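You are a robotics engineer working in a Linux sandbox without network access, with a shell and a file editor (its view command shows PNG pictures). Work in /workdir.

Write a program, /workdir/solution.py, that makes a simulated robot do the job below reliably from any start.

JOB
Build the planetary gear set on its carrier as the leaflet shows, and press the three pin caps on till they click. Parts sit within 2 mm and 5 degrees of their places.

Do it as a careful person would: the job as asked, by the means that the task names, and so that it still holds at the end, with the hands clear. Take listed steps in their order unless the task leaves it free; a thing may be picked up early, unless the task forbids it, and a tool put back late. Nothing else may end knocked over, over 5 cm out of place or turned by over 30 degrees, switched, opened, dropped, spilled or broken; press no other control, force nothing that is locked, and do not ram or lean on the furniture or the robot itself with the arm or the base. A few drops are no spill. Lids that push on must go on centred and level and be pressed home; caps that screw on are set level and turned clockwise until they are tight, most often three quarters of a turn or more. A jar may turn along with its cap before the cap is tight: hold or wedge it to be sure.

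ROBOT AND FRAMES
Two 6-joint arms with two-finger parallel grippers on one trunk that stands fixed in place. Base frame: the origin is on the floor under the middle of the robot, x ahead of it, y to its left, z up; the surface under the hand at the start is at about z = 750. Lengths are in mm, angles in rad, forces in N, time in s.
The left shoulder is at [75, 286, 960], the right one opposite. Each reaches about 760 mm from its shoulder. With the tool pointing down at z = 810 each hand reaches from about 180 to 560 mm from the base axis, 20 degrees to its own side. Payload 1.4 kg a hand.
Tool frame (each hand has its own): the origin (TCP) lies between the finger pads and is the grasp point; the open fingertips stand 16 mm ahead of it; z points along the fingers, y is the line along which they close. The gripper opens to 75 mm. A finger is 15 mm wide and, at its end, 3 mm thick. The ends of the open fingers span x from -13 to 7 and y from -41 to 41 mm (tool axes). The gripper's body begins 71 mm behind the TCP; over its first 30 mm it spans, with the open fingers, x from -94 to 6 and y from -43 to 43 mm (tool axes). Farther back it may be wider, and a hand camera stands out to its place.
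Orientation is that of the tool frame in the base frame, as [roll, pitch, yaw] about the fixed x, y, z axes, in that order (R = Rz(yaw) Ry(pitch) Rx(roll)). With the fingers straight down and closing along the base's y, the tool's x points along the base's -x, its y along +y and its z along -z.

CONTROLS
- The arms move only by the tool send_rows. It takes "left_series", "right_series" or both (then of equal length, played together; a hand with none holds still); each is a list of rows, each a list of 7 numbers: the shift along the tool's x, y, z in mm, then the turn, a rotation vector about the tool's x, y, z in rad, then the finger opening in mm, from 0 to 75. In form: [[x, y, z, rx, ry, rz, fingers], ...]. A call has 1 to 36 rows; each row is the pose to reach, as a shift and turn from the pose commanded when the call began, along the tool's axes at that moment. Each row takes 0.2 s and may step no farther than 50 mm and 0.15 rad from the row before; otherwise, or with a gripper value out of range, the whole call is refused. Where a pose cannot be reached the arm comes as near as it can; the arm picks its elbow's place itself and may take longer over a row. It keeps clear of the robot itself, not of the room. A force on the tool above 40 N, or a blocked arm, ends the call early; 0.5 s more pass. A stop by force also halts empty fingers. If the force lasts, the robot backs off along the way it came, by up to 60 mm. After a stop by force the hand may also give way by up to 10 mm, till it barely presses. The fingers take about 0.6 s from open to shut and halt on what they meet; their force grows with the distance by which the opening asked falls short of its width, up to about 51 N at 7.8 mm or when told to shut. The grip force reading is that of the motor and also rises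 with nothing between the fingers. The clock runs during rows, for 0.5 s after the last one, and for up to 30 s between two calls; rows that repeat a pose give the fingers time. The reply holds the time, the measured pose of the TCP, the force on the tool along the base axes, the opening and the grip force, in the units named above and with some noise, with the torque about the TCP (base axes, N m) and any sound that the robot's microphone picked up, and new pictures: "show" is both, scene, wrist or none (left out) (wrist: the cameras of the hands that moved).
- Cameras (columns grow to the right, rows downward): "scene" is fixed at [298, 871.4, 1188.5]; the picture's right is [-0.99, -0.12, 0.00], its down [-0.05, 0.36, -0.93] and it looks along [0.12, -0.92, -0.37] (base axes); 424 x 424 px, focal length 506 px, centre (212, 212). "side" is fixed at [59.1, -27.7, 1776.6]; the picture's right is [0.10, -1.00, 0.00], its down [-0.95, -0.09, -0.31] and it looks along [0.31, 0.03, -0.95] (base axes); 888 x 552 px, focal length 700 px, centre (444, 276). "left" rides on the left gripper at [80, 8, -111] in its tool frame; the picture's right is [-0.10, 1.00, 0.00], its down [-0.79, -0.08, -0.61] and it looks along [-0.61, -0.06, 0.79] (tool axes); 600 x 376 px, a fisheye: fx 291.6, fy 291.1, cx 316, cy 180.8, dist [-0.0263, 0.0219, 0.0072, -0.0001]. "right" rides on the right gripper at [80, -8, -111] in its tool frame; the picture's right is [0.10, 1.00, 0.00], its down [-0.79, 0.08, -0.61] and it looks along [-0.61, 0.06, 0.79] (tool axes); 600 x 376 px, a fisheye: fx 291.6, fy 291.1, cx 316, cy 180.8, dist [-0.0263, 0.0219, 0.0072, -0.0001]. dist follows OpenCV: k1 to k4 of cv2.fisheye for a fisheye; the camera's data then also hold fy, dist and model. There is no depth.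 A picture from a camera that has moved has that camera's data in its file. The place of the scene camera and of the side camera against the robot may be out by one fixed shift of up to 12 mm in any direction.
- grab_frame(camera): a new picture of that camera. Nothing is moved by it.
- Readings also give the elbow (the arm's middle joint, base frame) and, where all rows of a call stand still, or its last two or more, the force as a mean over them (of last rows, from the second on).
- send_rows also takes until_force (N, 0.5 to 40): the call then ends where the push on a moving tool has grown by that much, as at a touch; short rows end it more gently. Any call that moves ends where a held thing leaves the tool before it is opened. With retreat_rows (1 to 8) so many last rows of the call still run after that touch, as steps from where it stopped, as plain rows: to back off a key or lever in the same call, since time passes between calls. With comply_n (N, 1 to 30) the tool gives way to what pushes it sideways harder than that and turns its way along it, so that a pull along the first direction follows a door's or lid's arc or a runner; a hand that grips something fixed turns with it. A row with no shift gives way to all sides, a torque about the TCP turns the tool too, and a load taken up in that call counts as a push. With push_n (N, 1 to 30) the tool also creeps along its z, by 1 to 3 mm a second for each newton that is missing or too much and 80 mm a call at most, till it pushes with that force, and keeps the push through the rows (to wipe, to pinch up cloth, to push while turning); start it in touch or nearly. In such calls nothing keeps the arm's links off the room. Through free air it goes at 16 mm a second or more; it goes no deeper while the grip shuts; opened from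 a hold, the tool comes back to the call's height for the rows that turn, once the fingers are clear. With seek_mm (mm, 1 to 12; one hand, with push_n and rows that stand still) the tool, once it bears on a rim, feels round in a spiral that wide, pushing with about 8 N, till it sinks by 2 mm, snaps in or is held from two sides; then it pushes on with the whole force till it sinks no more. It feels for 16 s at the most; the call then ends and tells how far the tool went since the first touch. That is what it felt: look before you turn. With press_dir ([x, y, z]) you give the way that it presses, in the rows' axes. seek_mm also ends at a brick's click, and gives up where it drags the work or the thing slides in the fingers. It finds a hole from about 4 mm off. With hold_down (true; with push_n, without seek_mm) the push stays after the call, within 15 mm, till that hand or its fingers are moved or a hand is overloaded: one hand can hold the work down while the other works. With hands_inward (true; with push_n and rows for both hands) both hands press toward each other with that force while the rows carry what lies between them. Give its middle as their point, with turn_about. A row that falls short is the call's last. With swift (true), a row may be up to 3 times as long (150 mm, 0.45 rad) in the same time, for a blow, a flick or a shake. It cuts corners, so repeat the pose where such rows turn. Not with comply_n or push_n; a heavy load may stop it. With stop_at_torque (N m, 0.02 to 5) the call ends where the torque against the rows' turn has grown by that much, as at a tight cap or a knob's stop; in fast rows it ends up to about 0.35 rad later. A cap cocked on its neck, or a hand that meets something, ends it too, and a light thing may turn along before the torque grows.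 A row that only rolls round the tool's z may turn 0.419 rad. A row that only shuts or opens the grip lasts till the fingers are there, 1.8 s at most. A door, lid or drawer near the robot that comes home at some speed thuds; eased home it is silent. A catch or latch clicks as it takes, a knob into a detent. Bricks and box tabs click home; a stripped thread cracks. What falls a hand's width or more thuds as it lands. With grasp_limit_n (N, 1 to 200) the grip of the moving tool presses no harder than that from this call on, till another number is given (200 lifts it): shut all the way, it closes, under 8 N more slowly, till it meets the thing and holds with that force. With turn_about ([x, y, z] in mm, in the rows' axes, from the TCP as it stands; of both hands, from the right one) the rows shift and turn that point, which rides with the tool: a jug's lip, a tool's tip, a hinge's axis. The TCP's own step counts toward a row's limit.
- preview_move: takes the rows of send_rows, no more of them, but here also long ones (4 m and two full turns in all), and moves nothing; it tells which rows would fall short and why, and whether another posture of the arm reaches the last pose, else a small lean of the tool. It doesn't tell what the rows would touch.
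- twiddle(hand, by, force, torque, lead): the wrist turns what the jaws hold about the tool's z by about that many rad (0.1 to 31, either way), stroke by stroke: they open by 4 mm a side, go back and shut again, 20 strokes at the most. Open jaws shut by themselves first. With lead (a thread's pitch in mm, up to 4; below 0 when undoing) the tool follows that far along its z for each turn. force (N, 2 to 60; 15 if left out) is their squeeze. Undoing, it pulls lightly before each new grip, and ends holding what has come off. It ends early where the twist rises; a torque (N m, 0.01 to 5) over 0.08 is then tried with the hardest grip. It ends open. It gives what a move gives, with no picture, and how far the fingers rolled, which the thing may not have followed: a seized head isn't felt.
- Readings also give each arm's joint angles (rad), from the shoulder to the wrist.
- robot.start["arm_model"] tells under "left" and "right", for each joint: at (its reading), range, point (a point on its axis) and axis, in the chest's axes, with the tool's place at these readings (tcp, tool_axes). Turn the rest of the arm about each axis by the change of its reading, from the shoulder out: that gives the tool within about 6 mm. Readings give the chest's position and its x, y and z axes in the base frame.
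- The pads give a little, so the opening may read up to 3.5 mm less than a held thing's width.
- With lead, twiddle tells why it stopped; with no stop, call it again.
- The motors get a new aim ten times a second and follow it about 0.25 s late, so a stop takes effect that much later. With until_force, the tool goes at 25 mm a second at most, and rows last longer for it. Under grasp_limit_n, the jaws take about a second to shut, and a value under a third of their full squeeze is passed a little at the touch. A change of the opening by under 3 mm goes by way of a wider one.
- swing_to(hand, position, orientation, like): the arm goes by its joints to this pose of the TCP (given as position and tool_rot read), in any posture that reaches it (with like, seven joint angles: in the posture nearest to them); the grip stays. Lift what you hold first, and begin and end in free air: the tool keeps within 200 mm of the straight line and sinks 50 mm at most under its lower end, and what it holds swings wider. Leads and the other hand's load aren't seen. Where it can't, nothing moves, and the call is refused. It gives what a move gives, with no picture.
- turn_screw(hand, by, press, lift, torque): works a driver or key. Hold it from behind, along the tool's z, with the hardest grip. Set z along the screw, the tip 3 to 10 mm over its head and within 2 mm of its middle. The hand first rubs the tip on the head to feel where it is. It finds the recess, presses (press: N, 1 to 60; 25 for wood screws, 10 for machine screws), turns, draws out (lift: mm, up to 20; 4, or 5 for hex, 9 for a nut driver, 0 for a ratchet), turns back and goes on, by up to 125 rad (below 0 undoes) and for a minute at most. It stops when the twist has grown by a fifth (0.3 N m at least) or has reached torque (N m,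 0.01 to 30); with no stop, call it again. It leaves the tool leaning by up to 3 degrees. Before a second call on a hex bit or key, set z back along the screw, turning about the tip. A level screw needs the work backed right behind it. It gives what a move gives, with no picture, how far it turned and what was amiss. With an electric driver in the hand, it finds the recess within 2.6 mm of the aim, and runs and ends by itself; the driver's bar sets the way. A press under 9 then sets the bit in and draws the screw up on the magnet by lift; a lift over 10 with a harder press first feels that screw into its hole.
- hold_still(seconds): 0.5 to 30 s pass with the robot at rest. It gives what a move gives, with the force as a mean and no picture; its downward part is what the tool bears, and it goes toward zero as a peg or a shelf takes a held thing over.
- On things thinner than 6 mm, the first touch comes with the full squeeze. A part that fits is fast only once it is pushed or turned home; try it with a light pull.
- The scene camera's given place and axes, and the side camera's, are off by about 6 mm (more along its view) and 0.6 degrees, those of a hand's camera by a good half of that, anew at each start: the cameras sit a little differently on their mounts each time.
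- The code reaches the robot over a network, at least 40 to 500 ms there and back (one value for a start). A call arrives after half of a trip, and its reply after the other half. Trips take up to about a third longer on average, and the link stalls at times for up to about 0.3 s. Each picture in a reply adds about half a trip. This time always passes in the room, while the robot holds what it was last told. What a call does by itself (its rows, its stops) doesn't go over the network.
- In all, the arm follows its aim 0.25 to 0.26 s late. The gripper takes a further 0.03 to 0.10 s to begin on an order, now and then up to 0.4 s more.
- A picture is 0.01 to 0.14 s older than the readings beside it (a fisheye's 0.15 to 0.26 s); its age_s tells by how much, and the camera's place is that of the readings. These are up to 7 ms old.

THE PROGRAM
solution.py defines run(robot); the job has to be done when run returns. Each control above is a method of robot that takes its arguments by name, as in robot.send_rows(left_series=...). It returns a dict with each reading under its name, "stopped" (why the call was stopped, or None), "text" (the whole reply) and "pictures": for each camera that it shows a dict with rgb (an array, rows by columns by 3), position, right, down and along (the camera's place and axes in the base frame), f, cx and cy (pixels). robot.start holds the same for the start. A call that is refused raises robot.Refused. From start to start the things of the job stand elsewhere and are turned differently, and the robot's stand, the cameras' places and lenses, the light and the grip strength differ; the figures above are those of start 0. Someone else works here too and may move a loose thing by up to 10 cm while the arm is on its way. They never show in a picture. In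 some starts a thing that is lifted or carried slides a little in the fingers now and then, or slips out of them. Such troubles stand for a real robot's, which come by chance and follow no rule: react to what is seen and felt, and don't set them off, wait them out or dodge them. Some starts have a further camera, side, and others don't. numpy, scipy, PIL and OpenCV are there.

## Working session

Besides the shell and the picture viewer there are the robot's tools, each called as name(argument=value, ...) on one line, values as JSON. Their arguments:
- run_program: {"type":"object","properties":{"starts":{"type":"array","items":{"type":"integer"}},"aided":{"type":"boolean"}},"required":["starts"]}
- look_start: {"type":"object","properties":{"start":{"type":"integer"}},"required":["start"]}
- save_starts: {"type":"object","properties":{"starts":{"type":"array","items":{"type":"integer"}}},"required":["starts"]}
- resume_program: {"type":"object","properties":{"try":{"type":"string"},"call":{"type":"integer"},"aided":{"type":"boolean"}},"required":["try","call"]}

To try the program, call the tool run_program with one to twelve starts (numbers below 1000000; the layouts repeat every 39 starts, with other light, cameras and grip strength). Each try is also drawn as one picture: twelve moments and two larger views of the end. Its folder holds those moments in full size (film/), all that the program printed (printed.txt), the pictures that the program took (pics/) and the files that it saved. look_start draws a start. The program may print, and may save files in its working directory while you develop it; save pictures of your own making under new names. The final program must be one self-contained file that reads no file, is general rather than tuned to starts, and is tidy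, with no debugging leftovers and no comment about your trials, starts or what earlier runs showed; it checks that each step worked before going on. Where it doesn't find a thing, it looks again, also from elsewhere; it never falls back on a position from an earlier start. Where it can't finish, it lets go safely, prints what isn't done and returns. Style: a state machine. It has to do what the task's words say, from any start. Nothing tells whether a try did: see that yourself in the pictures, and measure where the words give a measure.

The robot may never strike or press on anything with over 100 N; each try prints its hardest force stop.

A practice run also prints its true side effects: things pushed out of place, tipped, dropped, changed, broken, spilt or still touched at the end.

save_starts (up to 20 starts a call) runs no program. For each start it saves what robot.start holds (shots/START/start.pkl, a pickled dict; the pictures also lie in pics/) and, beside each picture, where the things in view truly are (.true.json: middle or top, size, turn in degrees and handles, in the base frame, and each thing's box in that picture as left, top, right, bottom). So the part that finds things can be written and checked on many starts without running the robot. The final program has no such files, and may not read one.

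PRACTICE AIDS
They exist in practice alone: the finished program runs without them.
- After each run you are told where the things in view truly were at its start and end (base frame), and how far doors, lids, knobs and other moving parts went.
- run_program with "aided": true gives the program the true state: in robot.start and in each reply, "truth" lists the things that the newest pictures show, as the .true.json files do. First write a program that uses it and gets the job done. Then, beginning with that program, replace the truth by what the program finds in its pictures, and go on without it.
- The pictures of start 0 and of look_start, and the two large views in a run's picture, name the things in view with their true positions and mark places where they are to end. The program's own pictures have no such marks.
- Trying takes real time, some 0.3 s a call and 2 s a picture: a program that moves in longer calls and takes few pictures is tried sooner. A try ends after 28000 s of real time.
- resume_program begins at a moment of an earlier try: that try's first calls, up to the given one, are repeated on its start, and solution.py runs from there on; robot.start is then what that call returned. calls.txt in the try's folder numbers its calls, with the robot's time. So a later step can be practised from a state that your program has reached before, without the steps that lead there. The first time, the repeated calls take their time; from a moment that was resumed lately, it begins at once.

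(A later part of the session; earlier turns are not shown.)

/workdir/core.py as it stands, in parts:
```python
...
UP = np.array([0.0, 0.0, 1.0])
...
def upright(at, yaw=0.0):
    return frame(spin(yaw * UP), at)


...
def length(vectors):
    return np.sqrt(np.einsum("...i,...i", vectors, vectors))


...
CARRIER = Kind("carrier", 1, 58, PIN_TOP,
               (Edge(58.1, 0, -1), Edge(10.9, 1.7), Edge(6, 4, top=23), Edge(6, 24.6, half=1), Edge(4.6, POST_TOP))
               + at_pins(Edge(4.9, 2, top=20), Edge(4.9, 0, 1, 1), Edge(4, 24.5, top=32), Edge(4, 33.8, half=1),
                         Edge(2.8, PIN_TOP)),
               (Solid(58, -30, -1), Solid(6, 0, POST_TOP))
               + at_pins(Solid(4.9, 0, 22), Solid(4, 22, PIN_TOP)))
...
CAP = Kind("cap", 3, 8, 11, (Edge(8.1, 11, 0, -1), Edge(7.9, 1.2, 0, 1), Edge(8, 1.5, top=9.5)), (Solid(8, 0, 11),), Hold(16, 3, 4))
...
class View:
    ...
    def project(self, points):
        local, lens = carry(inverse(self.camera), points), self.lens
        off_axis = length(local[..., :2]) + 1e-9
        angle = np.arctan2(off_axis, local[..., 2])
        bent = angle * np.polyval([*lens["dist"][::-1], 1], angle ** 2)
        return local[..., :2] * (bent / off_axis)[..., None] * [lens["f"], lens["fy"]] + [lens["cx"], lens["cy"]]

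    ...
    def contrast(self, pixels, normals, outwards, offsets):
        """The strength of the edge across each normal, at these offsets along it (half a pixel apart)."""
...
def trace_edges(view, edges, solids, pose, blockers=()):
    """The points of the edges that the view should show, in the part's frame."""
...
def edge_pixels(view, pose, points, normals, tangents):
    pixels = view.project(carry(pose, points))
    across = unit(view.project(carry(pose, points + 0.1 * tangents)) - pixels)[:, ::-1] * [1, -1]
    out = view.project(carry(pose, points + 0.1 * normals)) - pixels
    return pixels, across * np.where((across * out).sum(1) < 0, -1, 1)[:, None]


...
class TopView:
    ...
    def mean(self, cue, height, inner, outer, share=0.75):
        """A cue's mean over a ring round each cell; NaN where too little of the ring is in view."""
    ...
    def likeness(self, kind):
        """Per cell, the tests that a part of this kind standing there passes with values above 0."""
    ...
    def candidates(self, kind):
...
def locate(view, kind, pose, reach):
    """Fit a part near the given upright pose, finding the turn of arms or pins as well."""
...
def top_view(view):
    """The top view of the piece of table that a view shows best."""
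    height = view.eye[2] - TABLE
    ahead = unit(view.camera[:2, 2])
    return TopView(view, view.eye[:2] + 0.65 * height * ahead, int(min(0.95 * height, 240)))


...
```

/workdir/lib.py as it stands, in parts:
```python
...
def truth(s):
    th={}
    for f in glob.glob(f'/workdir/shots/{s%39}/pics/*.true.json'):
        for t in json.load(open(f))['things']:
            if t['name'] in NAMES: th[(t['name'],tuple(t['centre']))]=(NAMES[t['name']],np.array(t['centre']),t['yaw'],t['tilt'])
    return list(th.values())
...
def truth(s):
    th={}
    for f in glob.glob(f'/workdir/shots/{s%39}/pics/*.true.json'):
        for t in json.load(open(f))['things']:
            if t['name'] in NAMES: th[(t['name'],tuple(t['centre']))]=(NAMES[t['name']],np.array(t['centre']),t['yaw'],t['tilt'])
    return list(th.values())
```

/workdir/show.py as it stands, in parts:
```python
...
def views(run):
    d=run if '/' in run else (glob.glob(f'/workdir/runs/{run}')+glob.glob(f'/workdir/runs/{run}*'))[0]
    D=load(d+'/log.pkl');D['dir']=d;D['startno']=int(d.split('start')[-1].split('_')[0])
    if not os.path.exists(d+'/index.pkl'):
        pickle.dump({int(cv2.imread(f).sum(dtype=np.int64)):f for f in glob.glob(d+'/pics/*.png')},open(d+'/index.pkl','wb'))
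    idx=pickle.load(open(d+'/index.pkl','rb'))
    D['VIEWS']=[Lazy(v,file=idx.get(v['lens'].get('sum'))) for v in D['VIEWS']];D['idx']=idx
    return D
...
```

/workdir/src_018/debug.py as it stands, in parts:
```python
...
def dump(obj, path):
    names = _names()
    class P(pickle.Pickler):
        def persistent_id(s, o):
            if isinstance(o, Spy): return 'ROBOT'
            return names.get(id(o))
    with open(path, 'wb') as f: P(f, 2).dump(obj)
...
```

```bash
cd /workdir && awk '($1>=345 && $1<=383) || ($1>=500 && $1<=568)' runs/020_start177/notes.txt | grep -v STATE | cut -c1-150
```

```text
345 held 0.1:0.50 -0.1:0.50 -5.3:0.09 -10.6:0.12 [-0.14  0.05] [-0.09 -0.53 -0.  ]
345 carrier [-0.5  -0.1   0.18] [ 0.05  0.04 -0.09] 0.51 0.52
346 descend [ 1.52 -0.36 10.46] [ 0.32  0.12 -0.06] lead [-0.46  0.11 -1.46] lag 1.5 [ 3.2 -2.  -0.6]
347 descend [-1.78  2.34 -1.94] [0.25 0.37 0.16] lead [ 0.53 -0.7   0.  ] lag 0.0 [-0.8  1.3 -0.6]
350 felt [10.7  -3.29  7.46] [-2.5   5.48  1.26] [-4.46 -5.61  5.57] [ 1.24 -1.14  4.76]
351 descend [-0.46 -1.33 24.44] [-0.2  -0.16 -0.11] lead [0.14 0.4  0.  ] lag 0.0 [ 3.2 -2.1  0.1]
352 descend [ 0.44 -1.43 22.04] [-0.25 -0.28 -0.16] lead [-0.44  1.43 -4.6 ] lag 4.6 [-6.5  3.8 -0.8]
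353 descend [ 0.94 -0.63 21.94] [ 0.04 -0.19  0.06] lead [ -2.92   4.26 -11.42] lag 11.5 [ 1.3 -1.9  2.9]
353 *   blocked at 18.9 [ 0.77 -0.8 ]
354 rock [ 4.14 -1.43 25.04] [-0.56 -0.99 -0.21] lead [ -5.95   4.84 -14.14] [ 3.5 -2.1  3.7]
354 *   blocked at 22.0 [ 3.94 -1.65]
355 rock [ 1.04  3.37 22.34] [0.33 0.28 0.22] lead [-3.13  0.21 -8.44] [ 4.1 -2.   1.3]
356 descend [ 0.34  2.57 21.74] [0.41 0.35 0.28] lead [ -2.12   1.01 -11.43] lag 11.4 [-2.6  0.9  3.6]
356 *   blocked at 18.7 [0.22 2.43]
357 rock [ 7.74 -4.63 30.14] [-0.61 -2.45 -0.45] lead [ -9.36   7.9  -19.43] [ 5.8 -1.9  3.9]
357 *   lowered to 27.1 [ 8.68 -6.11 27.33] [ 5.8 -1.9  3.9]
360 held -0.0:0.69 -0.2:0.62 -5.2:0.06 -8.9:0.06 [-0.06  0.02] [-0.11 -0.38 -0.  ]
360 carrier [-0.17 -1.15 -0.1 ] [-0.15 -0.09 -0.19] 0.49 0.60
361 descend [0.84 0.39 3.93] [ 0.35 -0.27 -0.15] lead [-0.25 -0.12  0.  ] lag 0.0 [ 4.7 -2.2 -0.2]
362 descend [-0.66  0.99 -1.27] [ 0.24 -0.14  0.13] lead [ 0.2 -0.3  0. ] lag 0.0 [-0.8  0.3 -0.7]
363 held 0.0:0.47 -0.1:0.53 -5.0:0.16 -9.6:0.03 [-0.05  0.05] [ 0.07 -0.36 -0.  ]
363 carrier [0.58 0.73 0.19] [ 0.09 -0.02  0.07] 0.53 0.52
364 descend [ 1.05 -1.12 10.27] [-0.19 -0.04 -0.2 ] lead [-0.32  0.34 -1.27] lag 1.3 [ 1.4 -2.1 -0.8]
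365 descend [-0.35 -0.22  3.17] [-0.11  0.04 -0.03] lead [ 0.1   0.07 -1.17] lag 1.2 [ 3.1 -1.6 -0.2]
366 descend [-0.85 -0.22  0.97] [-0.03  0.13  0.25] lead [ 0.85  0.22 -2.15] lag 2.1 [-1.9  1.2 -1.1]
367 descend [ 0.95  0.18 -0.53] [-0.15 -0.16  0.26] lead [-0.95 -0.18 -3.15] lag 3.1 [ 5.1 -2.1  0. ]
370 felt [4.72 1.05 3.57] [-2.9   4.99 -0.83] [-4.61 -4.66  2.49] [-0.93  0.46  1.74]
371 descend [-0.62 -1.27 23.66] [-0.32  0.16  0.31] lead [0.19 0.38 0.  ] lag 0.0 [ 2.1 -1.3 -0.9]
372 descend [ 1.38 -1.07 22.06] [-0.35 -0.45  0.21] lead [-1.38  1.07 -5.4 ] lag 5.4 [ 0.3 -0.3  0. ]
373 descend [ 1.48  0.33 21.46] [-0.1  -0.36  0.26] lead [ -4.08   3.83 -11.42] lag 11.5 [-0.3  0.8  2.3]
373 *   blocked at 18.5 [1.35 0.15]
374 rock [-0.12  2.23 15.06] [ 0.45  0.21 -0.38] lead [-2.23  1.54 -4.63] [-4.   2.3 -0.2]
375 descend [0.28 1.53 6.56] [ 0.53  0.3  -0.04] lead [-2.62  2.34 -3.13] lag 3.1 [-2.2  1.4 -0.5]
376 descend [0.08 1.23 2.46] [ 0.53  0.3  -0.04] lead [-2.14  2.04 -5.58] lag 5.6 [-1.2 -1.  -0.5]
377 descend [0.48 1.33 2.36] [ 0.45  0.22 -0.04] lead [-2.26  1.45 -7.99] lag 8.0 [-0.6  0.6  1.1]
378 descend [0.38 1.53 2.26] [ 0.3  -0.11 -0.03] lead [ -2.77   2.1  -10.37] lag 10.4 [ 2.  -0.5  2.1]
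378 *   lowered to -0.7 [-0.54  1.97 -0.72] [ 2.  -0.5  2.1]
383 seated? planet base 0.55 shown 1.00 orange 0.00
500 descend [ 0.59 -0.6   2.02] [-0.12  0.15  0.16] lead [-0.18  0.18 -0.2 ] lag 0.2 [-0.2 -0.2  1.2]
501 descend [-1.11  0.8  -0.08] [ 0.28  0.11 -0.13] lead [ 0.33 -0.24 -0.6 ] lag 0.6 [0.5 0.3 0.4]
502 gripped 32.7 [-1.4   0.71 -0.09] held [-1.43  0.   21.91]
503 gauge [ 0.52 -0.15  0.05] [0.13 0.29 0.19] 0.70 0.88
507 held -0.3:0.63 -0.5:0.52 -4.3:0.11 -7.2:0.08 [ 0.07 -0.01] [-0.05 -0.03 -0.01]
507 carrier [ 0.01 -2.16 -0.41] [-0.05 -0.25 -0.11] 0.30 0.34
508 descend [0.27 0.78 3.43] [ 0.13 -0.06 -0.07] lead [-0.08 -0.23  0.  ] lag 0.0 [ 0.3 -0.1 -0.4]
509 descend [-1.23  1.08 -3.97] [ 0.41  0.38 -0.08] lead [ 0.37 -0.32  0.  ] lag 0.0 [-4.9  3.3 -1. ]
510 held -0.4:0.58 -0.6:0.63 -4.3:0.14 -7.4:0.09 [0.11 0.04] [ 0.23 -0.19 -0.21]
510 carrier [0.48 0.15 0.46] [ 0.29 -0.12 -6.01] 0.34 0.27
511 descend [ 0.37 -0.77 32.41] [-0.17 -0.14  0.28] lead [-0.37  0.77 -3.41] lag 2.9 [-5.7  2.8 -1. ]
512 descend [ 0.17 -1.47 29.41] [-0.17 -0.14  0.11] lead [-0.17  1.47 -3.32] lag 2.8 [ 2.2 -1.3  0.5]
513 descend [ 0.27 -1.57 28.91] [-0.52 -0.61  0.11] lead [-0.27  1.57 -9.82] lag 9.3 [0.2 0.6 2.8]
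514 descend [ 0.37 -1.47 29.01] [-0.12 -0.24 -0.01] lead [ -1.55   4.73 -11.49] lag 11.6 [ 3.2 -1.9  2.8]
514 *   blocked at 26.0 [ 0.13 -1.69]
515 rock [-1.33  1.33 17.31] [ 1.04  0.55 -0.43] lead [0.42 1.5  1.3 ] [ 4.9 -3.5  0. ]
516 descend [-0.53 -0.27 15.71] [ 0.38 -0.2  -0.19] lead [ 0.53  0.27 -4.1 ] lag 5.4 [-3.3  2.3 -0.1]
517 descend [-0.03  0.13 15.21] [ 0.48 -0.15 -0.13] lead [ -1.2    3.03 -10.83] lag 10.9 [-1.5  1.1  1.8]
517 *   blocked at 12.2 [-0.14  0.  ]
518 rock [ 0.07  2.13 15.21] [ 0.12 -0.32 -0.3 ] lead [ -1.16   0.71 -10.34] [-5.2  3.4  1.1]
518 *   blocked at 12.2 [0.01 2.  ]
519 rock [-1.53  1.53 15.11] [ 0.46  0.16 -0.31] lead [  0.34   1.41 -10.26] [-6.1  4.4  1.6]
519 *   lowered to 12.1 [-1.61  1.42 12.11] [-6.1  4.4  1.6]
522 held -0.5:0.60 -0.6:0.58 -4.3:0.15 -7.2:0.10 [ 0.09 -0.08] [ 0.01 -0.22  0.16]
522 carrier [-0.28 -0.05 -0.25] [-0.31 -0.12  6.16] 0.36 0.33
523 descend [-1.56 -1.82  5.96] [ 0.38  0.12 -0.62] lead [0.47 0.55 0.  ] lag 0.0 [-2.9  1.5 -1.8]
524 descend [ 1.54 -0.52  2.76] [-0.04 -0.53  0.02] lead [-1.54  0.52 -2.76] lag 2.8 [ 6.1 -4.  -0.4]
525 descend [ 0.34  0.18 -2.14] [ 0.09 -0.19  0.02] lead [-0.1  -0.05 -0.61] lag 0.6 [-1.2  1.  -1.3]
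526 held -0.3:0.68 -0.5:0.59 -4.3:0.11 -7.2:0.10 [0.07 0.02] [-0.07 -0.07 -0.17]
526 carrier [0.92 0.89 0.04] [ 0.47 -0.35 -7.63] 0.33 0.28
527 descend [ 0.07 -0.64 30.69] [-0.66 -0.15  0.56] lead [-0.02  0.19 -1.19] lag 1.2 [-2.   1.2 -0.4]
528 descend [ 0.17 -0.24 24.49] [-0.14  0.1   0.15] lead [-0.05  0.07 -1.99] lag 2.0 [-6.3  3.7 -1.3]
529 descend [-0.73  0.66 16.09] [ 0.07  0.2  -0.02] lead [ 0.73 -0.66 -0.59] lag 0.6 [-3.3  1.9 -0.5]
530 descend [ 0.67 -0.44 16.09] [-0.16 -0.29 -0.14] lead [-0.67  0.44 -7.59] lag 7.6 [ 1.2 -1.   3.2]
531 descend [ 0.47 -0.14 15.59] [-0.18 -0.49 -0.02] lead [ -1.98   3.5  -10.85] lag 10.9 [-1.8  1.1  2.3]
531 *   blocked at 12.6 [ 0.38 -0.27]
532 rock [-0.63  0.46 15.99] [ 0.77 -0.61 -0.6 ] lead [ -0.79   2.6  -10.74] [ 2.1 -1.1  2.6]
532 *   blocked at 13.0 [-0.73  0.31]
533 rock [-0.13  0.36 15.99] [ 0.4  -0.09 -0.48] lead [ -1.18   2.5  -10.27] [ 5.3 -3.   4.2]
533 *   lowered to 13.0 [-0.25  0.23 13.  ] [ 5.3 -3.   4.2]
536 held -0.5:0.67 -0.6:0.56 -4.4:0.13 -7.3:0.07 [ 0.09 -0.07] [-0.06 -0.18  0.07]
536 carrier [-0.16  0.   -0.02] [0.27 0.03 6.18] 0.32 0.34
537 descend [-0.58 -0.03  1.36] [ 0.3   0.08 -0.31] lead [0.17 0.01 0.  ] lag 0.0 [ 2.3 -1.7  0.3]
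538 descend [-0.08 -0.33  2.16] [ 0.08 -0.11 -0.19] lead [ 0.08  0.33 -3.3 ] lag 3.3 [-5.   3.4 -0.3]
539 descend [1.22 0.17 1.66] [ 0.19 -0.18 -0.14] lead [-1.47  1.44 -5.29] lag 5.3 [ 0.5 -0.1  1.1]
540 descend [-2.58  2.37 -6.44] [ 1.04  0.63 -0.2 ] lead [ 0.67 -0.06  0.  ] lag 0.0 [-4.5  1.8 -1.9]
541 held -0.4:0.57 -0.6:0.62 -4.3:0.13 -7.3:0.10 [ 0.13 -0.02] [ 0.1  -0.1  -0.12]
541 carrier [0.46 0.46 0.18] [-0.23  0.51  8.85] 0.36 0.26
542 descend [ 0.06  0.16 25.78] [ 0.39 -0.11 -0.29] lead [-0.06 -0.16 -2.9 ] lag 2.6 [0.8 0.2 0. ]
543 descend [ 0.46  0.56 19.48] [ 0.36 -0.06 -0.07] lead [-0.46 -0.56 -3.6 ] lag 3.3 [ 2.7 -1.9 -0.1]
544 descend [ 0.16  2.36 15.58] [0.59 0.11 0.05] lead [-1.64  0.88 -6.36] lag 6.4 [-4.   1.4  1.7]
545 descend [-0.14  1.46 15.68] [0.5  0.04 0.05] lead [ -1.5    2.09 -11.54] lag 11.5 [ 3.1 -1.9  3.6]
545 *   blocked at 12.7 [-0.23  1.34]
546 rock [ 0.26 -0.44 15.58] [ 0.04  0.56 -0.3 ] lead [ -1.84   3.77 -10.37] [ 4.9 -2.   3.7]
546 *   blocked at 12.6 [ 0.14 -0.54]
547 rock [-0.04  0.66 15.58] [-0.3   0.45 -0.41] lead [ -1.37   2.65 -10.5 ] [ 0.8 -1.1  3.4]
547 *   lowered to 12.6 [ 1.6   1.58 12.56] [ 0.8 -1.1  3.4]
550 held -0.5:0.60 -0.7:0.60 -4.4:0.13 -7.4:0.09 [ 0.08 -0.05] [-0.02 -0.11  0.01]
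550 carrier [ 0.11  0.04 -0.22] [ -0.89   0.27 -10.94] 0.34 0.34
551 descend [2.54 0.53 9.02] [-0.08 -0.48  0.59] lead [-2.54 -0.53 -4.88] lag 4.0 [-2.1  2.  -0.6]
552 descend [1.04 2.03 1.72] [0.76 0.28 0.1 ] lead [-1.32  1.04 -3.64] lag 3.7 [ 6.  -2.9  0.7]
553 descend [ 2.04  2.53 -2.78] [ 0.56 -0.21  0.34] lead [-0.62 -0.28 -1.67] lag 1.7 [ 5.8 -2.9 -0.8]
554 held -0.5:0.60 -0.7:0.60 -4.3:0.11 -7.1:0.11 [ 0.07 -0.03] [-0.08 -0.12 -0.15]
554 carrier [ 0.17 -0.59  0.29] [0.24 0.24 4.26] 0.36 0.31
555 descend [ 0.73  0.87 27.91] [ 0.11  0.26 -0.23] lead [-0.22 -0.26  0.  ] lag 0.0 [ 2.2 -1.4 -0.7]
556 descend [-0.07  0.27 25.31] [ 0.04 -0.05 -0.11] lead [ 0.07 -0.27 -4.4 ] lag 4.4 [-6.6  3.7 -1.1]
557 descend [-0.77  1.97 19.41] [0.93 0.25 0.16] lead [-0.46  1.55 -5.47] lag 5.5 [ 2.6 -0.7 -0.7]
558 descend [-0.27  1.47 15.21] [0.84 0.19 0.16] lead [-0.9   1.91 -7.22] lag 7.2 [ 2.2 -0.5  1.2]
559 descend [-0.37  0.87 15.41] [0.72 0.05 0.16] lead [ -0.94   2.59 -11.63] lag 11.6 [ 5.4 -2.7  3. ]
559 *   blocked at 12.4 [-0.47  0.74]
560 rock [-0.17  1.77 12.11] [ 0.39 -0.17  0.17] lead [-1.09  1.44 -7.13] [0.4 0.  0.4]
561 descend [-0.27  2.17  6.91] [0.87 0.14 0.16] lead [-1.32  1.51 -6.24] lag 6.2 [ 2.3 -1.   0.9]
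562 descend [0.53 3.07 3.01] [0.77 0.08 0.39] lead [-2.05  0.51 -7.51] lag 7.5 [-5.3  3.6  0.2]
563 descend [0.03 1.67 3.01] [ 0.84 -0.02  0.16] lead [ -1.57   1.69 -10.54] lag 10.5 [0.5 0.8 1.2]
563 *   lowered to 0.0 [-1.69  0.62  0.01] [0.5 0.8 1.2]
568 seated? spider base 0.45 -0.5:0.45 0.76
```

```bash
cd /workdir && grep -h -E "STEP|felt|lowered|blocked" runs/020_start*/notes.txt | cut -c1-130 | sed 's/\] \[.*\]$/]/' | awk '/STEP/{printf "\n%s %s:",$1,$5; next} /blocked/{printf " b%s",$5; next} /felt/{printf " felt"; next} {$1=$2=$3=$4=""; printf " =>%s", $0}'; python3 show.py runs/020_start177 n:492-492,507-510 3
```

```text
75 washer: =>    -1.3 [ 0.94 -0.33 -1.35]
109 washer: =>    -0.5 [ 0.29 0.16 -0.52]
142 washer: =>    -0.7 [-0.54 -1.18 -0.75]
173 bearing: =>    -2.4 [ 0.9 -0.87 -2.4 ]
206 bearing: =>    -2.3 [ 0.1 0.13 -2.31]
238 bearing: =>    -0.6 [-0.2 0.24 -0.63]
269 sun: =>    -0.6 [ 0.29 -0.54 -0.58]
298 planet: felt b16.7 =>    -2.8 [ 4.59 0.83 -2.8 ]
336 planet: felt b17.9 b17.7 =>    18.4 [ 2.88 2.82 18.42] felt b17.9 =>    -2.0 [ 0.95 0.38 -1.98]
395 planet: felt b19.6 b19.8 =>    19.3 [-0.28 2.5 19.31] felt =>    -0.6 [ 0.96 -0.12 -0.53]
449 ring: =>    -1.7 [ 0.46 -0.8 -1.73]
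479 spider: =>    -0.4 [ 1.33 0.53 -0.44]
508 cap: =>    0.3 [0.42 0.81 0.34]
537 cap: =>    1.7 [-0.35 0.83 1.67]
78 washer: =>    0.2 [0.29 0.35 0.23]
112 washer: =>    -2.3 [ 1.31 -0.21 -2.3 ]
147 washer:
170 washer: =>    0.0 [ 0.11 1.8 -0.02]
200 bearing: =>    -0.2 [ 0.16 -0.34 -0.23]
232 bearing: =>    -1.3 [ 0.11 0.56 -1.24]
264 bearing: =>    -0.1 [ 0.23 1.55 -0.16]
299 sun: =>    -0.7 [ 0.6 0.15 -0.65]
330 planet: felt b18.9 b22.0 b18.7 =>    27.1 [ 8.68 -6.11 27.33] felt b18.5 =>    -0.7 [-0.54 1.97 -0.72]
386 planet: felt b19.0 =>    -0.6 [ 1.14 -1.38 -0.55]
424 planet: felt =>    -0.9 [ 0.71 3.52 -0.94]
463 ring: =>    -1.0 [ 0.97 0.32 -0.99]
494 spider: b26.0 b12.2 b12.2 =>    12.1 [-1.61 1.42 12.11] b12.6 b13.0 =>    13.0 [-0.25 0.23 13. ] b12.7 b12.6 =>    12.6 [ 1.6 1.58 12.56] b12.4 =>    0.0 [-1.69 0.62 0.01]
571 cap: =>    0.3 [0.05 0.46 0.27]
601 cap: =>    1.1 [-1.2 0.16 1.13]
631 cap: =>    2.0 [0.6 1.13 1.95]3
```

View /workdir/v/a.png

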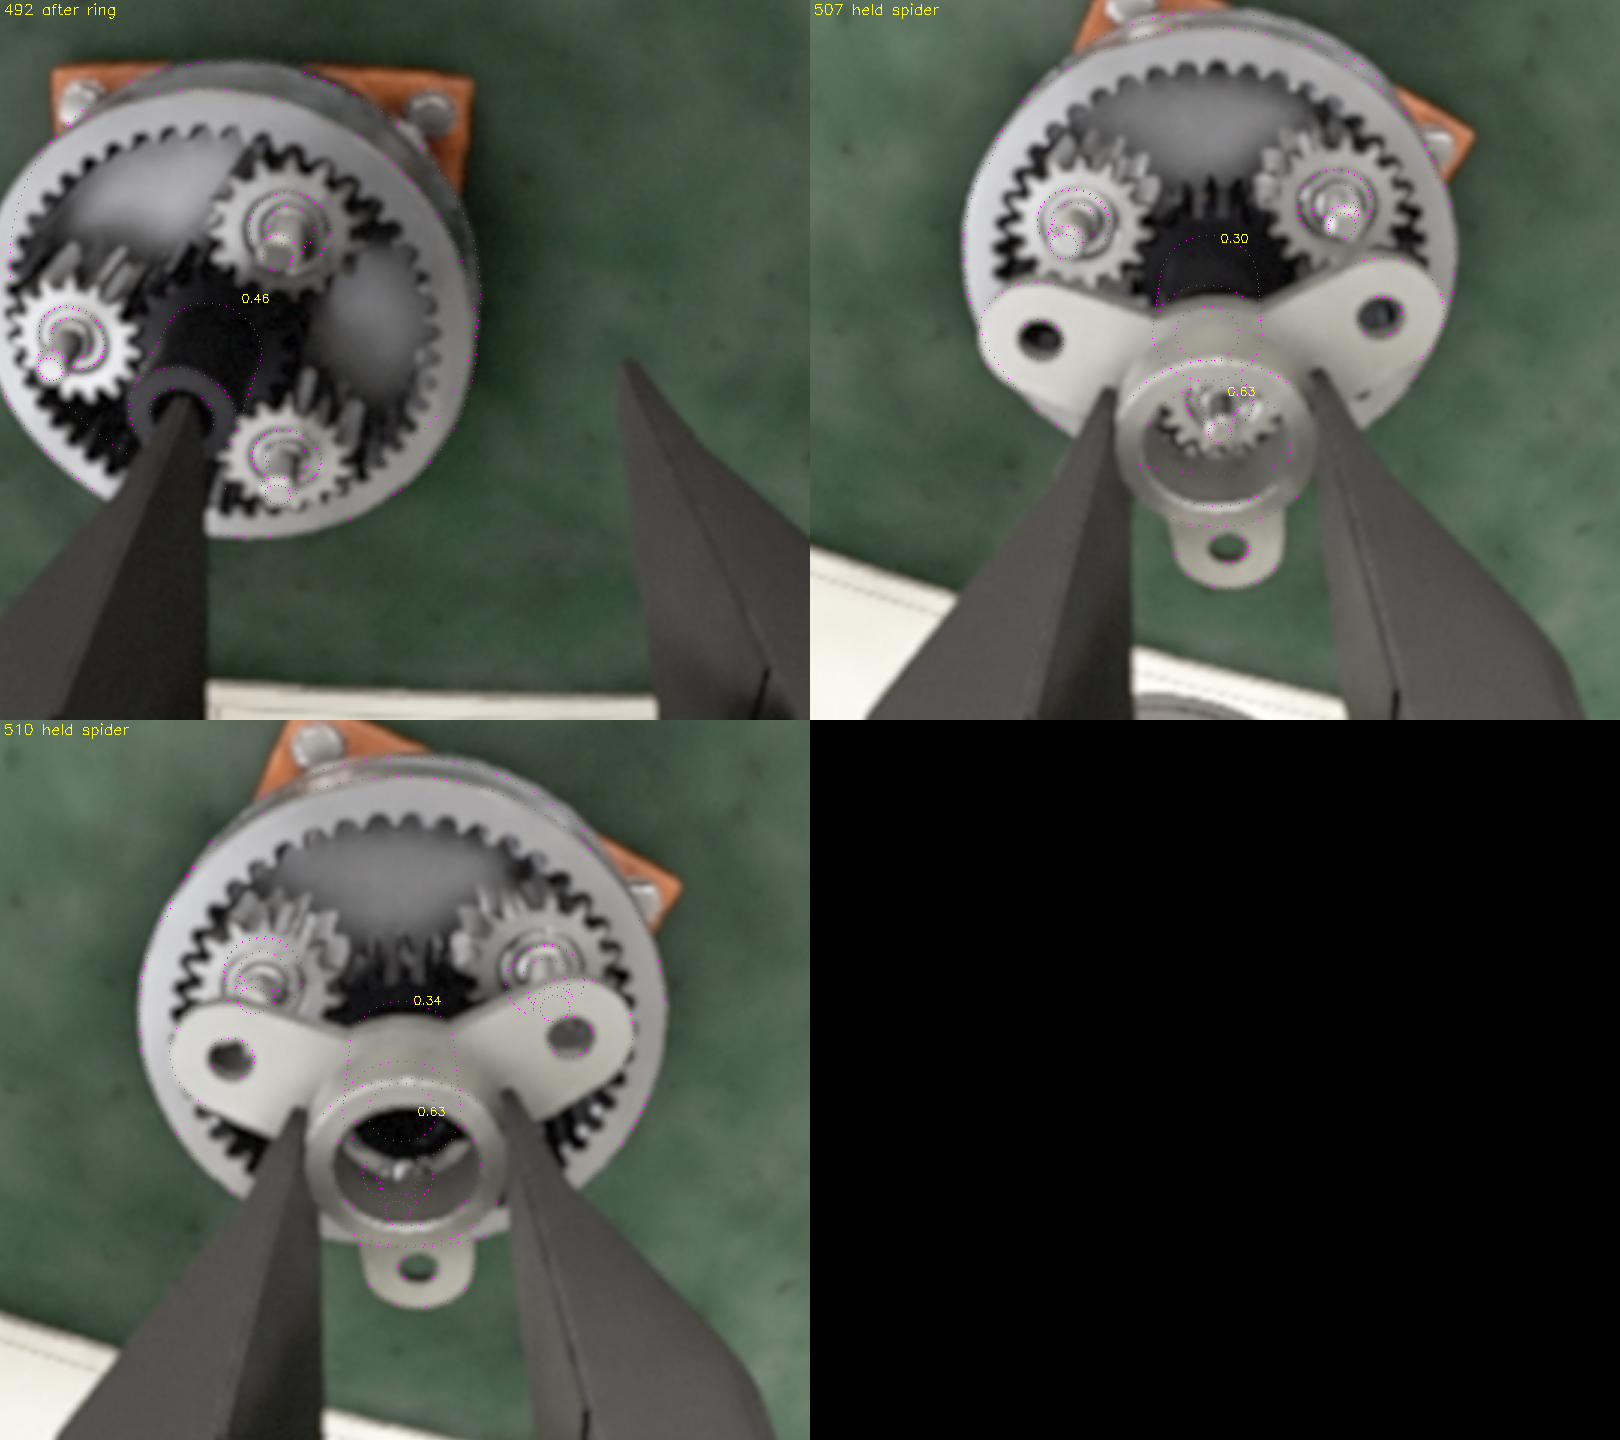

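```bash
cd /workdir && (awk '$1>=306 && $1<=330' runs/020_start131/notes.txt;echo; awk '$1>=405 && $1<=441' runs/020_start131/notes.txt; echo;  awk '$1>=433 && $1<=456' runs/020_start177/notes.txt) | grep -v STATE | cut -c1-125
```

```text
306 descend [ 1.79 -0.39 -0.95] [-0.25 -0.02  0.17] lead [-0.54  0.12 -0.9 ] lag 0.9 [ 2.6 -3.5 -1. ]
307 gripped 32.4 [-0.1   0.03 -3.24] held [ 7.3  0.  22.3]
308 gauge [-5.05 -0.28  1.68] [-0.18 -0.32  0.08] 0.53 1.00
312 held -0.6:0.47 -0.8:0.53 -6.5:0.06 -8.0:0.09 [ 0.06 -0.08] [-0.1   0.49  0.01]
312 carrier [ 1.58  1.55 -0.58] [ 0.3  -0.17  0.22] 0.50 0.54
313 descend [-4.36 -0.79  2.39] [-0.16  0.81 -0.14] lead [1.31 0.24 0.  ] lag 0.0 [-1.7  0.9 -0.3]
314 descend [-0.46 -1.59  0.89] [ 0.02  0.15 -0.15] lead [ 0.14  0.48 -1.  ] lag 1.0 [ 2.2 -0.8 -0.4]
315 descend [-0.96  1.51 -2.61] [0.17 0.2  0.19] lead [ 0.29 -0.45  0.  ] lag 0.0 [-1.5  0.6 -0.4]
316 held -0.4:0.41 -0.8:0.53 -6.4:0.03 -9.0:0.09 [ 0.08 -0.17] [0.08 0.44 0.01]
316 carrier [-0.25 -0.2  -0.18] [-0.01 -0.09 -0.02] 0.48 0.51
317 descend [1.33 0.82 8.82] [-0.01 -0.33 -0.16] lead [-0.4  -0.25  0.  ] lag 0.0 [-0.3  0.1 -0.7]
318 descend [0.73 0.02 3.32] [-0.08 -0.11  0.07] lead [-0.73 -0.02 -1.5 ] lag 1.5 [-0.3 -0.6  0.3]
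319 descend [-0.47  0.32 -0.98] [0.03 0.05 0.02] lead [ 0.47 -0.32 -0.52] lag 0.5 [-1.   0.6 -1. ]
322 felt [ 8.71 -0.6   1.62] [ 1.4   4.87 -1.2 ] [-0.27 -4.43  1.05] [ 3.28 -0.05  0.49]
323 descend [-1.63 -1.6  23.62] [ 0.17 -0.01  0.06] lead [0.49 0.48 0.  ] lag 0.0 [-0.6  0.2 -0.7]
324 descend [ 2.47 -1.5  20.72] [-0.26 -0.59 -0.16] lead [-2.47  1.5  -4.1 ] lag 4.1 [ 0.1  1.  -0.6]
325 descend [ 2.27  0.3  19.72] [-0.39 -0.21 -0.04] lead [-11.58   3.93  -8.34] lag 8.6 [ 0.  -0.8  2.9]
325 *   blocked at 16.7 [2.19 0.15]
326 rock [-0.03  1.5  12.72] [ 0.5   0.52 -0.34] lead [-8.24  2.23 -1.35] [ 3.2 -1.2 -1.2]
327 descend [1.27 1.9  4.72] [-0.05 -0.03 -0.02] lead [-1.27 -1.9  -0.35] lag 0.4 [ 1.9 -1.2 -1.2]
328 descend [1.37 0.9  0.22] [-0.12  0.01 -0.04] lead [-1.37 -0.9  -0.57] lag 0.6 [ 1.1 -0.2 -0.7]
328 *   lowered to -2.8 [ 4.59  0.83 -2.8 ] [ 1.1 -0.2 -0.7]

405 gauge [-2.07 -0.72  0.67] [-0.03 -0.56  0.01] 0.47 1.00
409 held -0.5:0.50 -0.5:0.50 -6.7:0.12 -7.9:0.06 [-0.25 -0.04] [-0.06 -0.37 -0.01]
409 carrier [-1.49  1.52  0.52] [0.15 0.12 0.2 ] 0.63 0.26
410 descend [-2.12 -3.28  0.04] [-0.55  0.45 -0.18] lead [0.64 0.99 0.  ] lag 0.0 [-1.4 -2.7 -0.5]
411 held -0.5:0.56 -0.6:0.59 -6.0:0.09 -6.9:0.09 [-0.3  -0.02] [-0.11 -0.48  0.  ]
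411 carrier [ 0.02  0.41 -0.11] [0.36 0.01 0.07] 0.69 0.22
412 descend [ 1.57  1.5  11.02] [-0.05  0.08 -0.09] lead [-0.47 -0.45 -1.42] lag 1.4 [2.7 2.5 0.3]
413 descend [-1.23 -1.2   0.62] [-0.4   0.46 -0.01] lead [0.37 0.36 0.  ] lag 0.0 [-3.9 -2.8 -0.9]
416 felt [7.23 1.51 3.46] [-1.79  5.81  1.69] [-2.97 -1.85 -1.17] [0.82 1.82 1.33]
417 descend [ 0.43  1.26 25.49] [ 0.41 -0.29  0.01] lead [-0.13 -0.38 -1.49] lag 1.5 [ 4.4  4.3 -1. ]
418 descend [ 0.73  1.16 22.59] [ 0.76 -0.55 -0.09] lead [-0.73 -1.16 -5.59] lag 5.6 [-0.6 -1.4  0.6]
419 descend [ 1.03  0.66 22.59] [ 0.35 -0.18 -0.07] lead [ -6.27  -7.32 -12.4 ] lag 12.6 [0.9 0.5 2.8]
419 *   blocked at 19.6 [0.81 0.69]
420 rock [ 1.43 -0.54 22.79] [-0.28 -0.3  -0.5 ] lead [ -6.28  -5.65 -12.03] [3.6 3.7 3.6]
420 *   blocked at 19.8 [ 1.2  -0.47]
421 rock [-0.87  0.66 22.29] [-0.16 -0.08 -0.09] lead [ -3.97  -6.74 -11.29] [-3.9 -3.8  1. ]
421 *   lowered to 19.3 [-0.28  2.5  19.31] [-3.9 -3.8  1. ]
424 held -0.5:0.66 -0.6:0.59 -6.8:0.06 -7.5:0.09 [-0.29 -0.07] [-0.04 -0.42 -0.  ]
424 carrier [ 1.24 -1.02  0.32] [-0.12  0.01 -0.12] 0.64 0.27
425 descend [-2.03 -1.    2.45] [-0.29  0.28  0.11] lead [2.03 1.   2.08] lag 2.4 [-0.6  0.8 -0.9]
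426 descend [-0.33  0.4   3.25] [0.12 0.01 0.13] lead [ 0.33 -0.4  -1.22] lag 5.7 [ 0.6  1.2 -1. ]
427 descend [-4.43 -3.6  -3.35] [-0.98  0.92  0.27] lead [ 1.22 -0.41 -2.34] lag 2.4 [-1.  -1.7 -0.5]
428 held -0.5:0.53 -0.7:0.47 -6.9:0.12 -7.2:0.16 [-0.3  -0.06] [-0.01 -0.49  0.01]
428 carrier [ 0.01  0.16 -0.12] [ 0.17  0.11 -0.26] 0.71 0.24
429 descend [-0.61  2.83  8.77] [ 0.05 -0.33  0.35] lead [ 0.18 -0.85  0.  ] lag 0.0 [ 4.6  5.  -1.2]
430 descend [-0.91 -1.57  0.57] [-0.29  0.12  0.  ] lead [0.91 1.57 1.2 ] lag 0.0 [ 0.5  0.2 -0.3]
433 felt [ 6.58 -0.01  0.6 ] [-3.19  6.13 -3.35] [-1.77 -3.38 -4.23] [ 0.54  0.91 -2.32]
434 descend [-0.03 -0.41 18.44] [0.21 0.23 0.02] lead [ 0.03  0.41 -0.19] lag 1.7 [1.  1.4 0. ]
435 descend [ 0.17 -0.61 11.04] [0.35 0.08 0.08] lead [-0.17  0.61  0.21] lag 1.3 [-2.4 -2.1 -0.4]
436 descend [-0.73  0.19  4.84] [0.33 0.19 0.12] lead [ 0.73 -0.19 -0.59] lag 2.1 [ 1.8  2.2 -1.1]
437 descend [-0.03 -0.11  2.54] [0.28 0.18 0.  ] lead [ 0.03  0.11 -3.13] lag 4.6 [-0.1  0.   2.2]
438 descend [ 0.07 -0.41  2.34] [0.21 0.23 0.02] lead [-3.02 -3.42 -6.96] lag 7.0 [-1.8 -1.4  1.3]
439 descend [-0.23 -0.31  2.24] [0.22 0.18 0.  ] lead [-3.69 -4.78 -9.34] lag 9.4 [-0.8 -0.1  1.4]
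440 descend [ 0.37 -1.01  2.44] [ 0.35  0.08 -0.03] lead [ -5.29  -5.4  -11.99] lag 12.1 [2.4 2.  3.6]
440 *   lowered to -0.6 [ 0.96 -0.12 -0.53] [2.4 2.  3.6]

433 gauge [-1.27 -0.58  0.4 ] [-0.06 -0.36  0.02] 0.44 1.00
437 held -0.2:0.62 -0.3:0.59 -6.5:0.12 -8.3:0.19 [-0.26 -0.07] [ 0.17 -0.39  0.  ]
437 carrier [-0.57  1.62 -0.31] [ 0.45  0.27 -0.26] 0.63 0.24
438 descend [ 2.67 -1.12  5.25] [-0.54 -0.78 -0.02] lead [-0.8   0.34  0.  ] lag 0.0 [0.9 0.2 0. ]
439 descend [-1.03 -1.82 -1.95] [-0.49  0.18 -0.05] lead [0.31 0.55 0.  ] lag 0.0 [-0.3 -0.1 -0.1]
440 held -0.3:0.59 -0.4:0.53 -6.4:0.12 -7.1:0.09 [-0.32 -0.08] [ 0.21 -0.48  0.  ]
440 carrier [0.27 0.36 0.05] [ 0.23  0.13 -0.04] 0.67 0.23
441 descend [ 1.35  0.93 11.84] [ 0.21 -0.15 -0.12] lead [-1.35 -0.93 -2.36] lag 2.8 [ 0.1  0.  -0.5]
442 descend [0.45 1.03 8.34] [ 0.09 -0.05  0.04] lead [-0.45 -1.03 -1.7 ] lag 2.2 [ 0.8 -0.6 -0.1]
443 descend [-0.35  0.63  1.04] [ 0.09  0.   -0.05] lead [ 0.35 -0.63 -1.4 ] lag 1.9 [-0.6  0.   0.5]
444 descend [ 0.75  1.23 -0.46] [ 0.2  -0.05  0.04] lead [-0.75 -1.23 -2.4 ] lag 2.9 [ 2.9  2.5 -0.4]
447 felt [7.19 1.8  0.89] [-2.33  8.13  0.34] [-1.24 -1.37 -2.03] [ 1.21  2.85 -0.27]
448 descend [ 0.6   0.44 21.21] [ 0.54  0.02 -0.11] lead [-0.6  -0.44 -3.  ] lag 2.3 [0.5 0.5 0.3]
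449 descend [ 0.6   0.44 12.61] [ 0.48  0.12 -0.12] lead [-0.6  -0.44 -1.4 ] lag 0.7 [-0.1  1.1 -0.7]
450 descend [0.3  0.04 6.41] [ 0.48  0.12 -0.3 ] lead [-0.3  -0.04 -2.2 ] lag 1.5 [-2.4 -2.6 -0.8]
451 descend [0.3  1.84 2.51] [ 0.54  0.13 -0.07] lead [-0.3  -1.84 -4.71] lag 4.0 [-3.7 -2.7  1. ]
452 descend [0.2  0.84 2.61] [ 0.49  0.02 -0.17] lead [-4.   -4.27 -6.56] lag 6.6 [-1.7 -1.4  0.9]
453 descend [0.   0.44 2.81] [ 0.24  0.22 -0.2 ] lead [-5.39 -5.29 -9.33] lag 9.4 [2.5 1.3 2.7]
454 descend [-0.5   0.64  2.11] [ 0.31  0.01 -0.17] lead [ -6.44  -6.9  -11.07] lag 11.2 [-2.2 -1.5  1.6]
454 *   lowered to -0.9 [ 0.71  3.52 -0.94] [-2.2 -1.5  1.6]
```

```bash
cd /workdir && ls runs | tr '\n' ' '; du -sh runs; cat evalmap.py; cat > capdata.py <<'EOF'
from show import *
import core, sys
out=[]
for d in sorted(glob.glob('runs/017_*')+glob.glob('runs/020_*'))[int(sys.argv[1])::2]:
    try: D=views(d)
    except Exception as e: print(d,e); continue
    T=truth(D['startno']); car=[p for p in D['world'].parts if p.kind is CARRIER][0]
    V=[v for v in D['VIEWS'] if v['tag']=='observe' and v['file']]
    for v in V[:45]+V[45::4]:
        view=v['view']; top=top_view(view)
        tests=np.nan_to_num(top.likeness(CAP),nan=-1)
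        for place in top.candidates(CAP):
            if length(place-car.place)<85: continue
            c=tuple(np.round(place-top.cells[0,0]).astype(int))
            pose=upright([*place,750]); reach=np.ceil(1+1500/length(pose[:3,3]-view.eye))
            fit=locate(view,CAP,pose,reach)
            px=view.project(pose[:3,3]+5*UP); crop=cv2.getRectSubPix(view.lens['rgb'].copy(),(48,48),tuple(map(float,px)))
            pts,n,t,o,_=trace_edges(view,CAP.edges,CAP.solids,fit.pose)
            if len(pts)<6: continue
            pix,ac=edge_pixels(view,fit.pose,pts,n,t); offs=np.arange(-8,9)/2
            near=min(T,key=lambda t:length(t[1][:2]-place))
            out.append(dict(run=d,n=v['n'],place=place,tests=tests[:,c[0],c[1]],support=fit.support,seen=fit.seen,dist=length(pose[:3,3]-view.eye),crop=crop,
               near=near[0].name,off=length(near[1][:2]-place),prof=view.contrast(pix,ac,o,offs),items=[(i[0].name,i[1][:2,3]) for i in v['items']],
               ring=[float(np.nan_to_num(top.mean(0,5,a,b,0.4)[c],nan=1)) for a,b in((12,15),(15,20))]))
    print(d,len(out),flush=True)
pickle.dump(out,open('capdata%s.pkl'%sys.argv[1],'wb'))
EOF
(timeout 560 python3 capdata.py 0 & sleep 3; timeout 555 python3 capdata.py 1; wait)
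```

```text
003_start0 004_start11 005_start11 006_start2 006_start9 007_start0 008_start0 009_start0 010_start0 011_start0 012_start0 013_start0 014_start0 015_start40 015_start41 015_start42 015_start48 015_start49 015_start51 015_start52 015_start54 015_start56 015_start60 015_start65 015_start69 016_start2 016_start40 016_start42 016_start48 016_start51 016_start54 016_start56 016_start60 016_start69 016_start9 017_start104 017_start78 017_start79 017_start80 017_start81 017_start82 017_start83 017_start84 017_start85 017_start88 017_start90 017_start99 018_start117 018_start118 018_start120 018_start121 018_start122 018_start123 018_start128 018_start129 018_start131 018_start135 018_start138 018_start146 019_start0 019_start117 020_start131 020_start177 4.9G	runs
import sys;sys.path.insert(0,'/workdir')
from show import *
def map_vs_truth(parts,s,verbose=True):
    T=[t for t in truth(s) if t[0] is not CARRIER];P=[p for p in parts if p.kind is not CARRIER]
    pairs=[(t,p) for t in T for p in P if p.kind is t[0] and length(p.place-t[1][:2])<20 and p.belief>1.5 and p.kind is not SPIDER]
    X=np.array([[*t[1][:2],1] for t,p in pairs]);Y=np.array([p.place for t,p in pairs]);w=np.ones(len(X))
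    for _ in range(4): A=np.linalg.lstsq(X*w[:,None],Y*w[:,None],rcond=None)[0];r=length(X@A-Y);w=1/(1+(r/2)**2)
    return A,r
def labelled(s,A):
    out=[]
    for k,c,yaw,tilt in truth(s):
        if k is CARRIER: continue
        c=c.astype(float).copy();pose=upright([*(np.r_[c[:2],1]@A),TABLE]);
        if k is WASHER: pose[2,3]=c[2]-1
        out.append((k,pose,tilt,yaw))
    return out
if __name__=='__main__':
  for d in sorted(glob.glob('runs/%s*'%sys.argv[1])):
    D=views(d);s=D['startno'];W=D['world'];A,r=map_vs_truth(W.standing(),s);L=labelled(s,A)
    pickle.dump(A,open(d+'/A.pkl','wb'))
    used=set();miss=[]
    for k,pose,tilt,yaw in L:
        c=[p for p in W.of_kind(k) if length(p.place-pose[:2,3])<(16 if k is SPIDER else 7)]
        if c: used.add(c[0]);
        if not c or c[0].belief<1.5: miss.append('%s(%d,%d,%d)%s'%(k.name,*pose[:3,3],'%.1f'%c[0].belief if c else ''))
    print(s,'res %.1f'%np.median(r),'scale',np.diag(A)[:2],'MISS',*miss,'FALSE',*['%s%.1f'%(p.kind.name[:3],p.belief) for p in W.standing() if p not in used and p.kind is not CARRIER and p.belief>0.5], open(d+'/notes.txt').read().count('SETBACK'))
runs/017_start78 231
runs/017_start104 306
runs/017_start79 468
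runs/017_start80 451
runs/017_start81 705
runs/017_start82 724
runs/017_start84 977
runs/017_start83 1071
```

```bash
cd /workdir && ls capdata*.pkl; sed -i 's/V\[:45\]+V\[45::4\]/V[:24:2]+V[24::2][:30]/' capdata.py && export OMP_NUM_THREADS=1 OPENBLAS_NUM_THREADS=1 && (nohup python3 capdata.py 0 > c0.txt 2>&1 &) ; sleep 3; export OMP_NUM_THREADS=1 OPENBLAS_NUM_THREADS=1; (nohup python3 capdata.py 1 > c1.txt 2>&1 &); sleep 240; cat c0.txt c1.txt; top -bn1 | head -12
```

```text
runs/017_start104 193
runs/017_start79 273
runs/017_start81 393
runs/017_start83 607
runs/017_start85 723
runs/017_start90 869
runs/020_start131 1065
runs/017_start78 114
runs/017_start80 224
runs/017_start82 366
runs/017_start84 496
runs/017_start88 649
runs/017_start99 897
runs/020_start177 1018
top - 01:00:57 up  8:14,  0 users,  load average: 0.24, 1.76, 1.60
Tasks: 80 total, 1 running, 79 sleep, 0 d-sleep, 0 stopped, 0 zombie
%Cpu(s):  0.0 us,  2.4 sy,  0.0 ni, 97.6 id,  0.0 wa,  0.0 hi,  0.0 si,  0.0 st 
MiB Mem :   3984.7 total,   3686.3 free,    338.0 used,    168.9 buff/cache     
MiB Swap:      0.0 total,      0.0 free,      0.0 used.   3646.8 avail Mem 

  PID USER      PR  NI    VIRT    RES    SHR S  %CPU  %MEM     TIME+ COMMAND
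 6442 root      20   0       0      0      0 I   5.0   0.0   0:01.27 kworker/0+
    1 root      10 -10   65428  13460  10020 S   0.0   0.3   1:50.07 process_a+
    2 root      20   0       0      0      0 S   0.0   0.0   0:00.00 kthreadd
    3 root      20   0       0      0      0 S   0.0   0.0   0:00.00 pool_work+
    4 root       0 -20       0      0      0 I   0.0   0.0   0:00.00 kworker/R+ls: cannot access 'capdata*.pkl': No such file or directory
```

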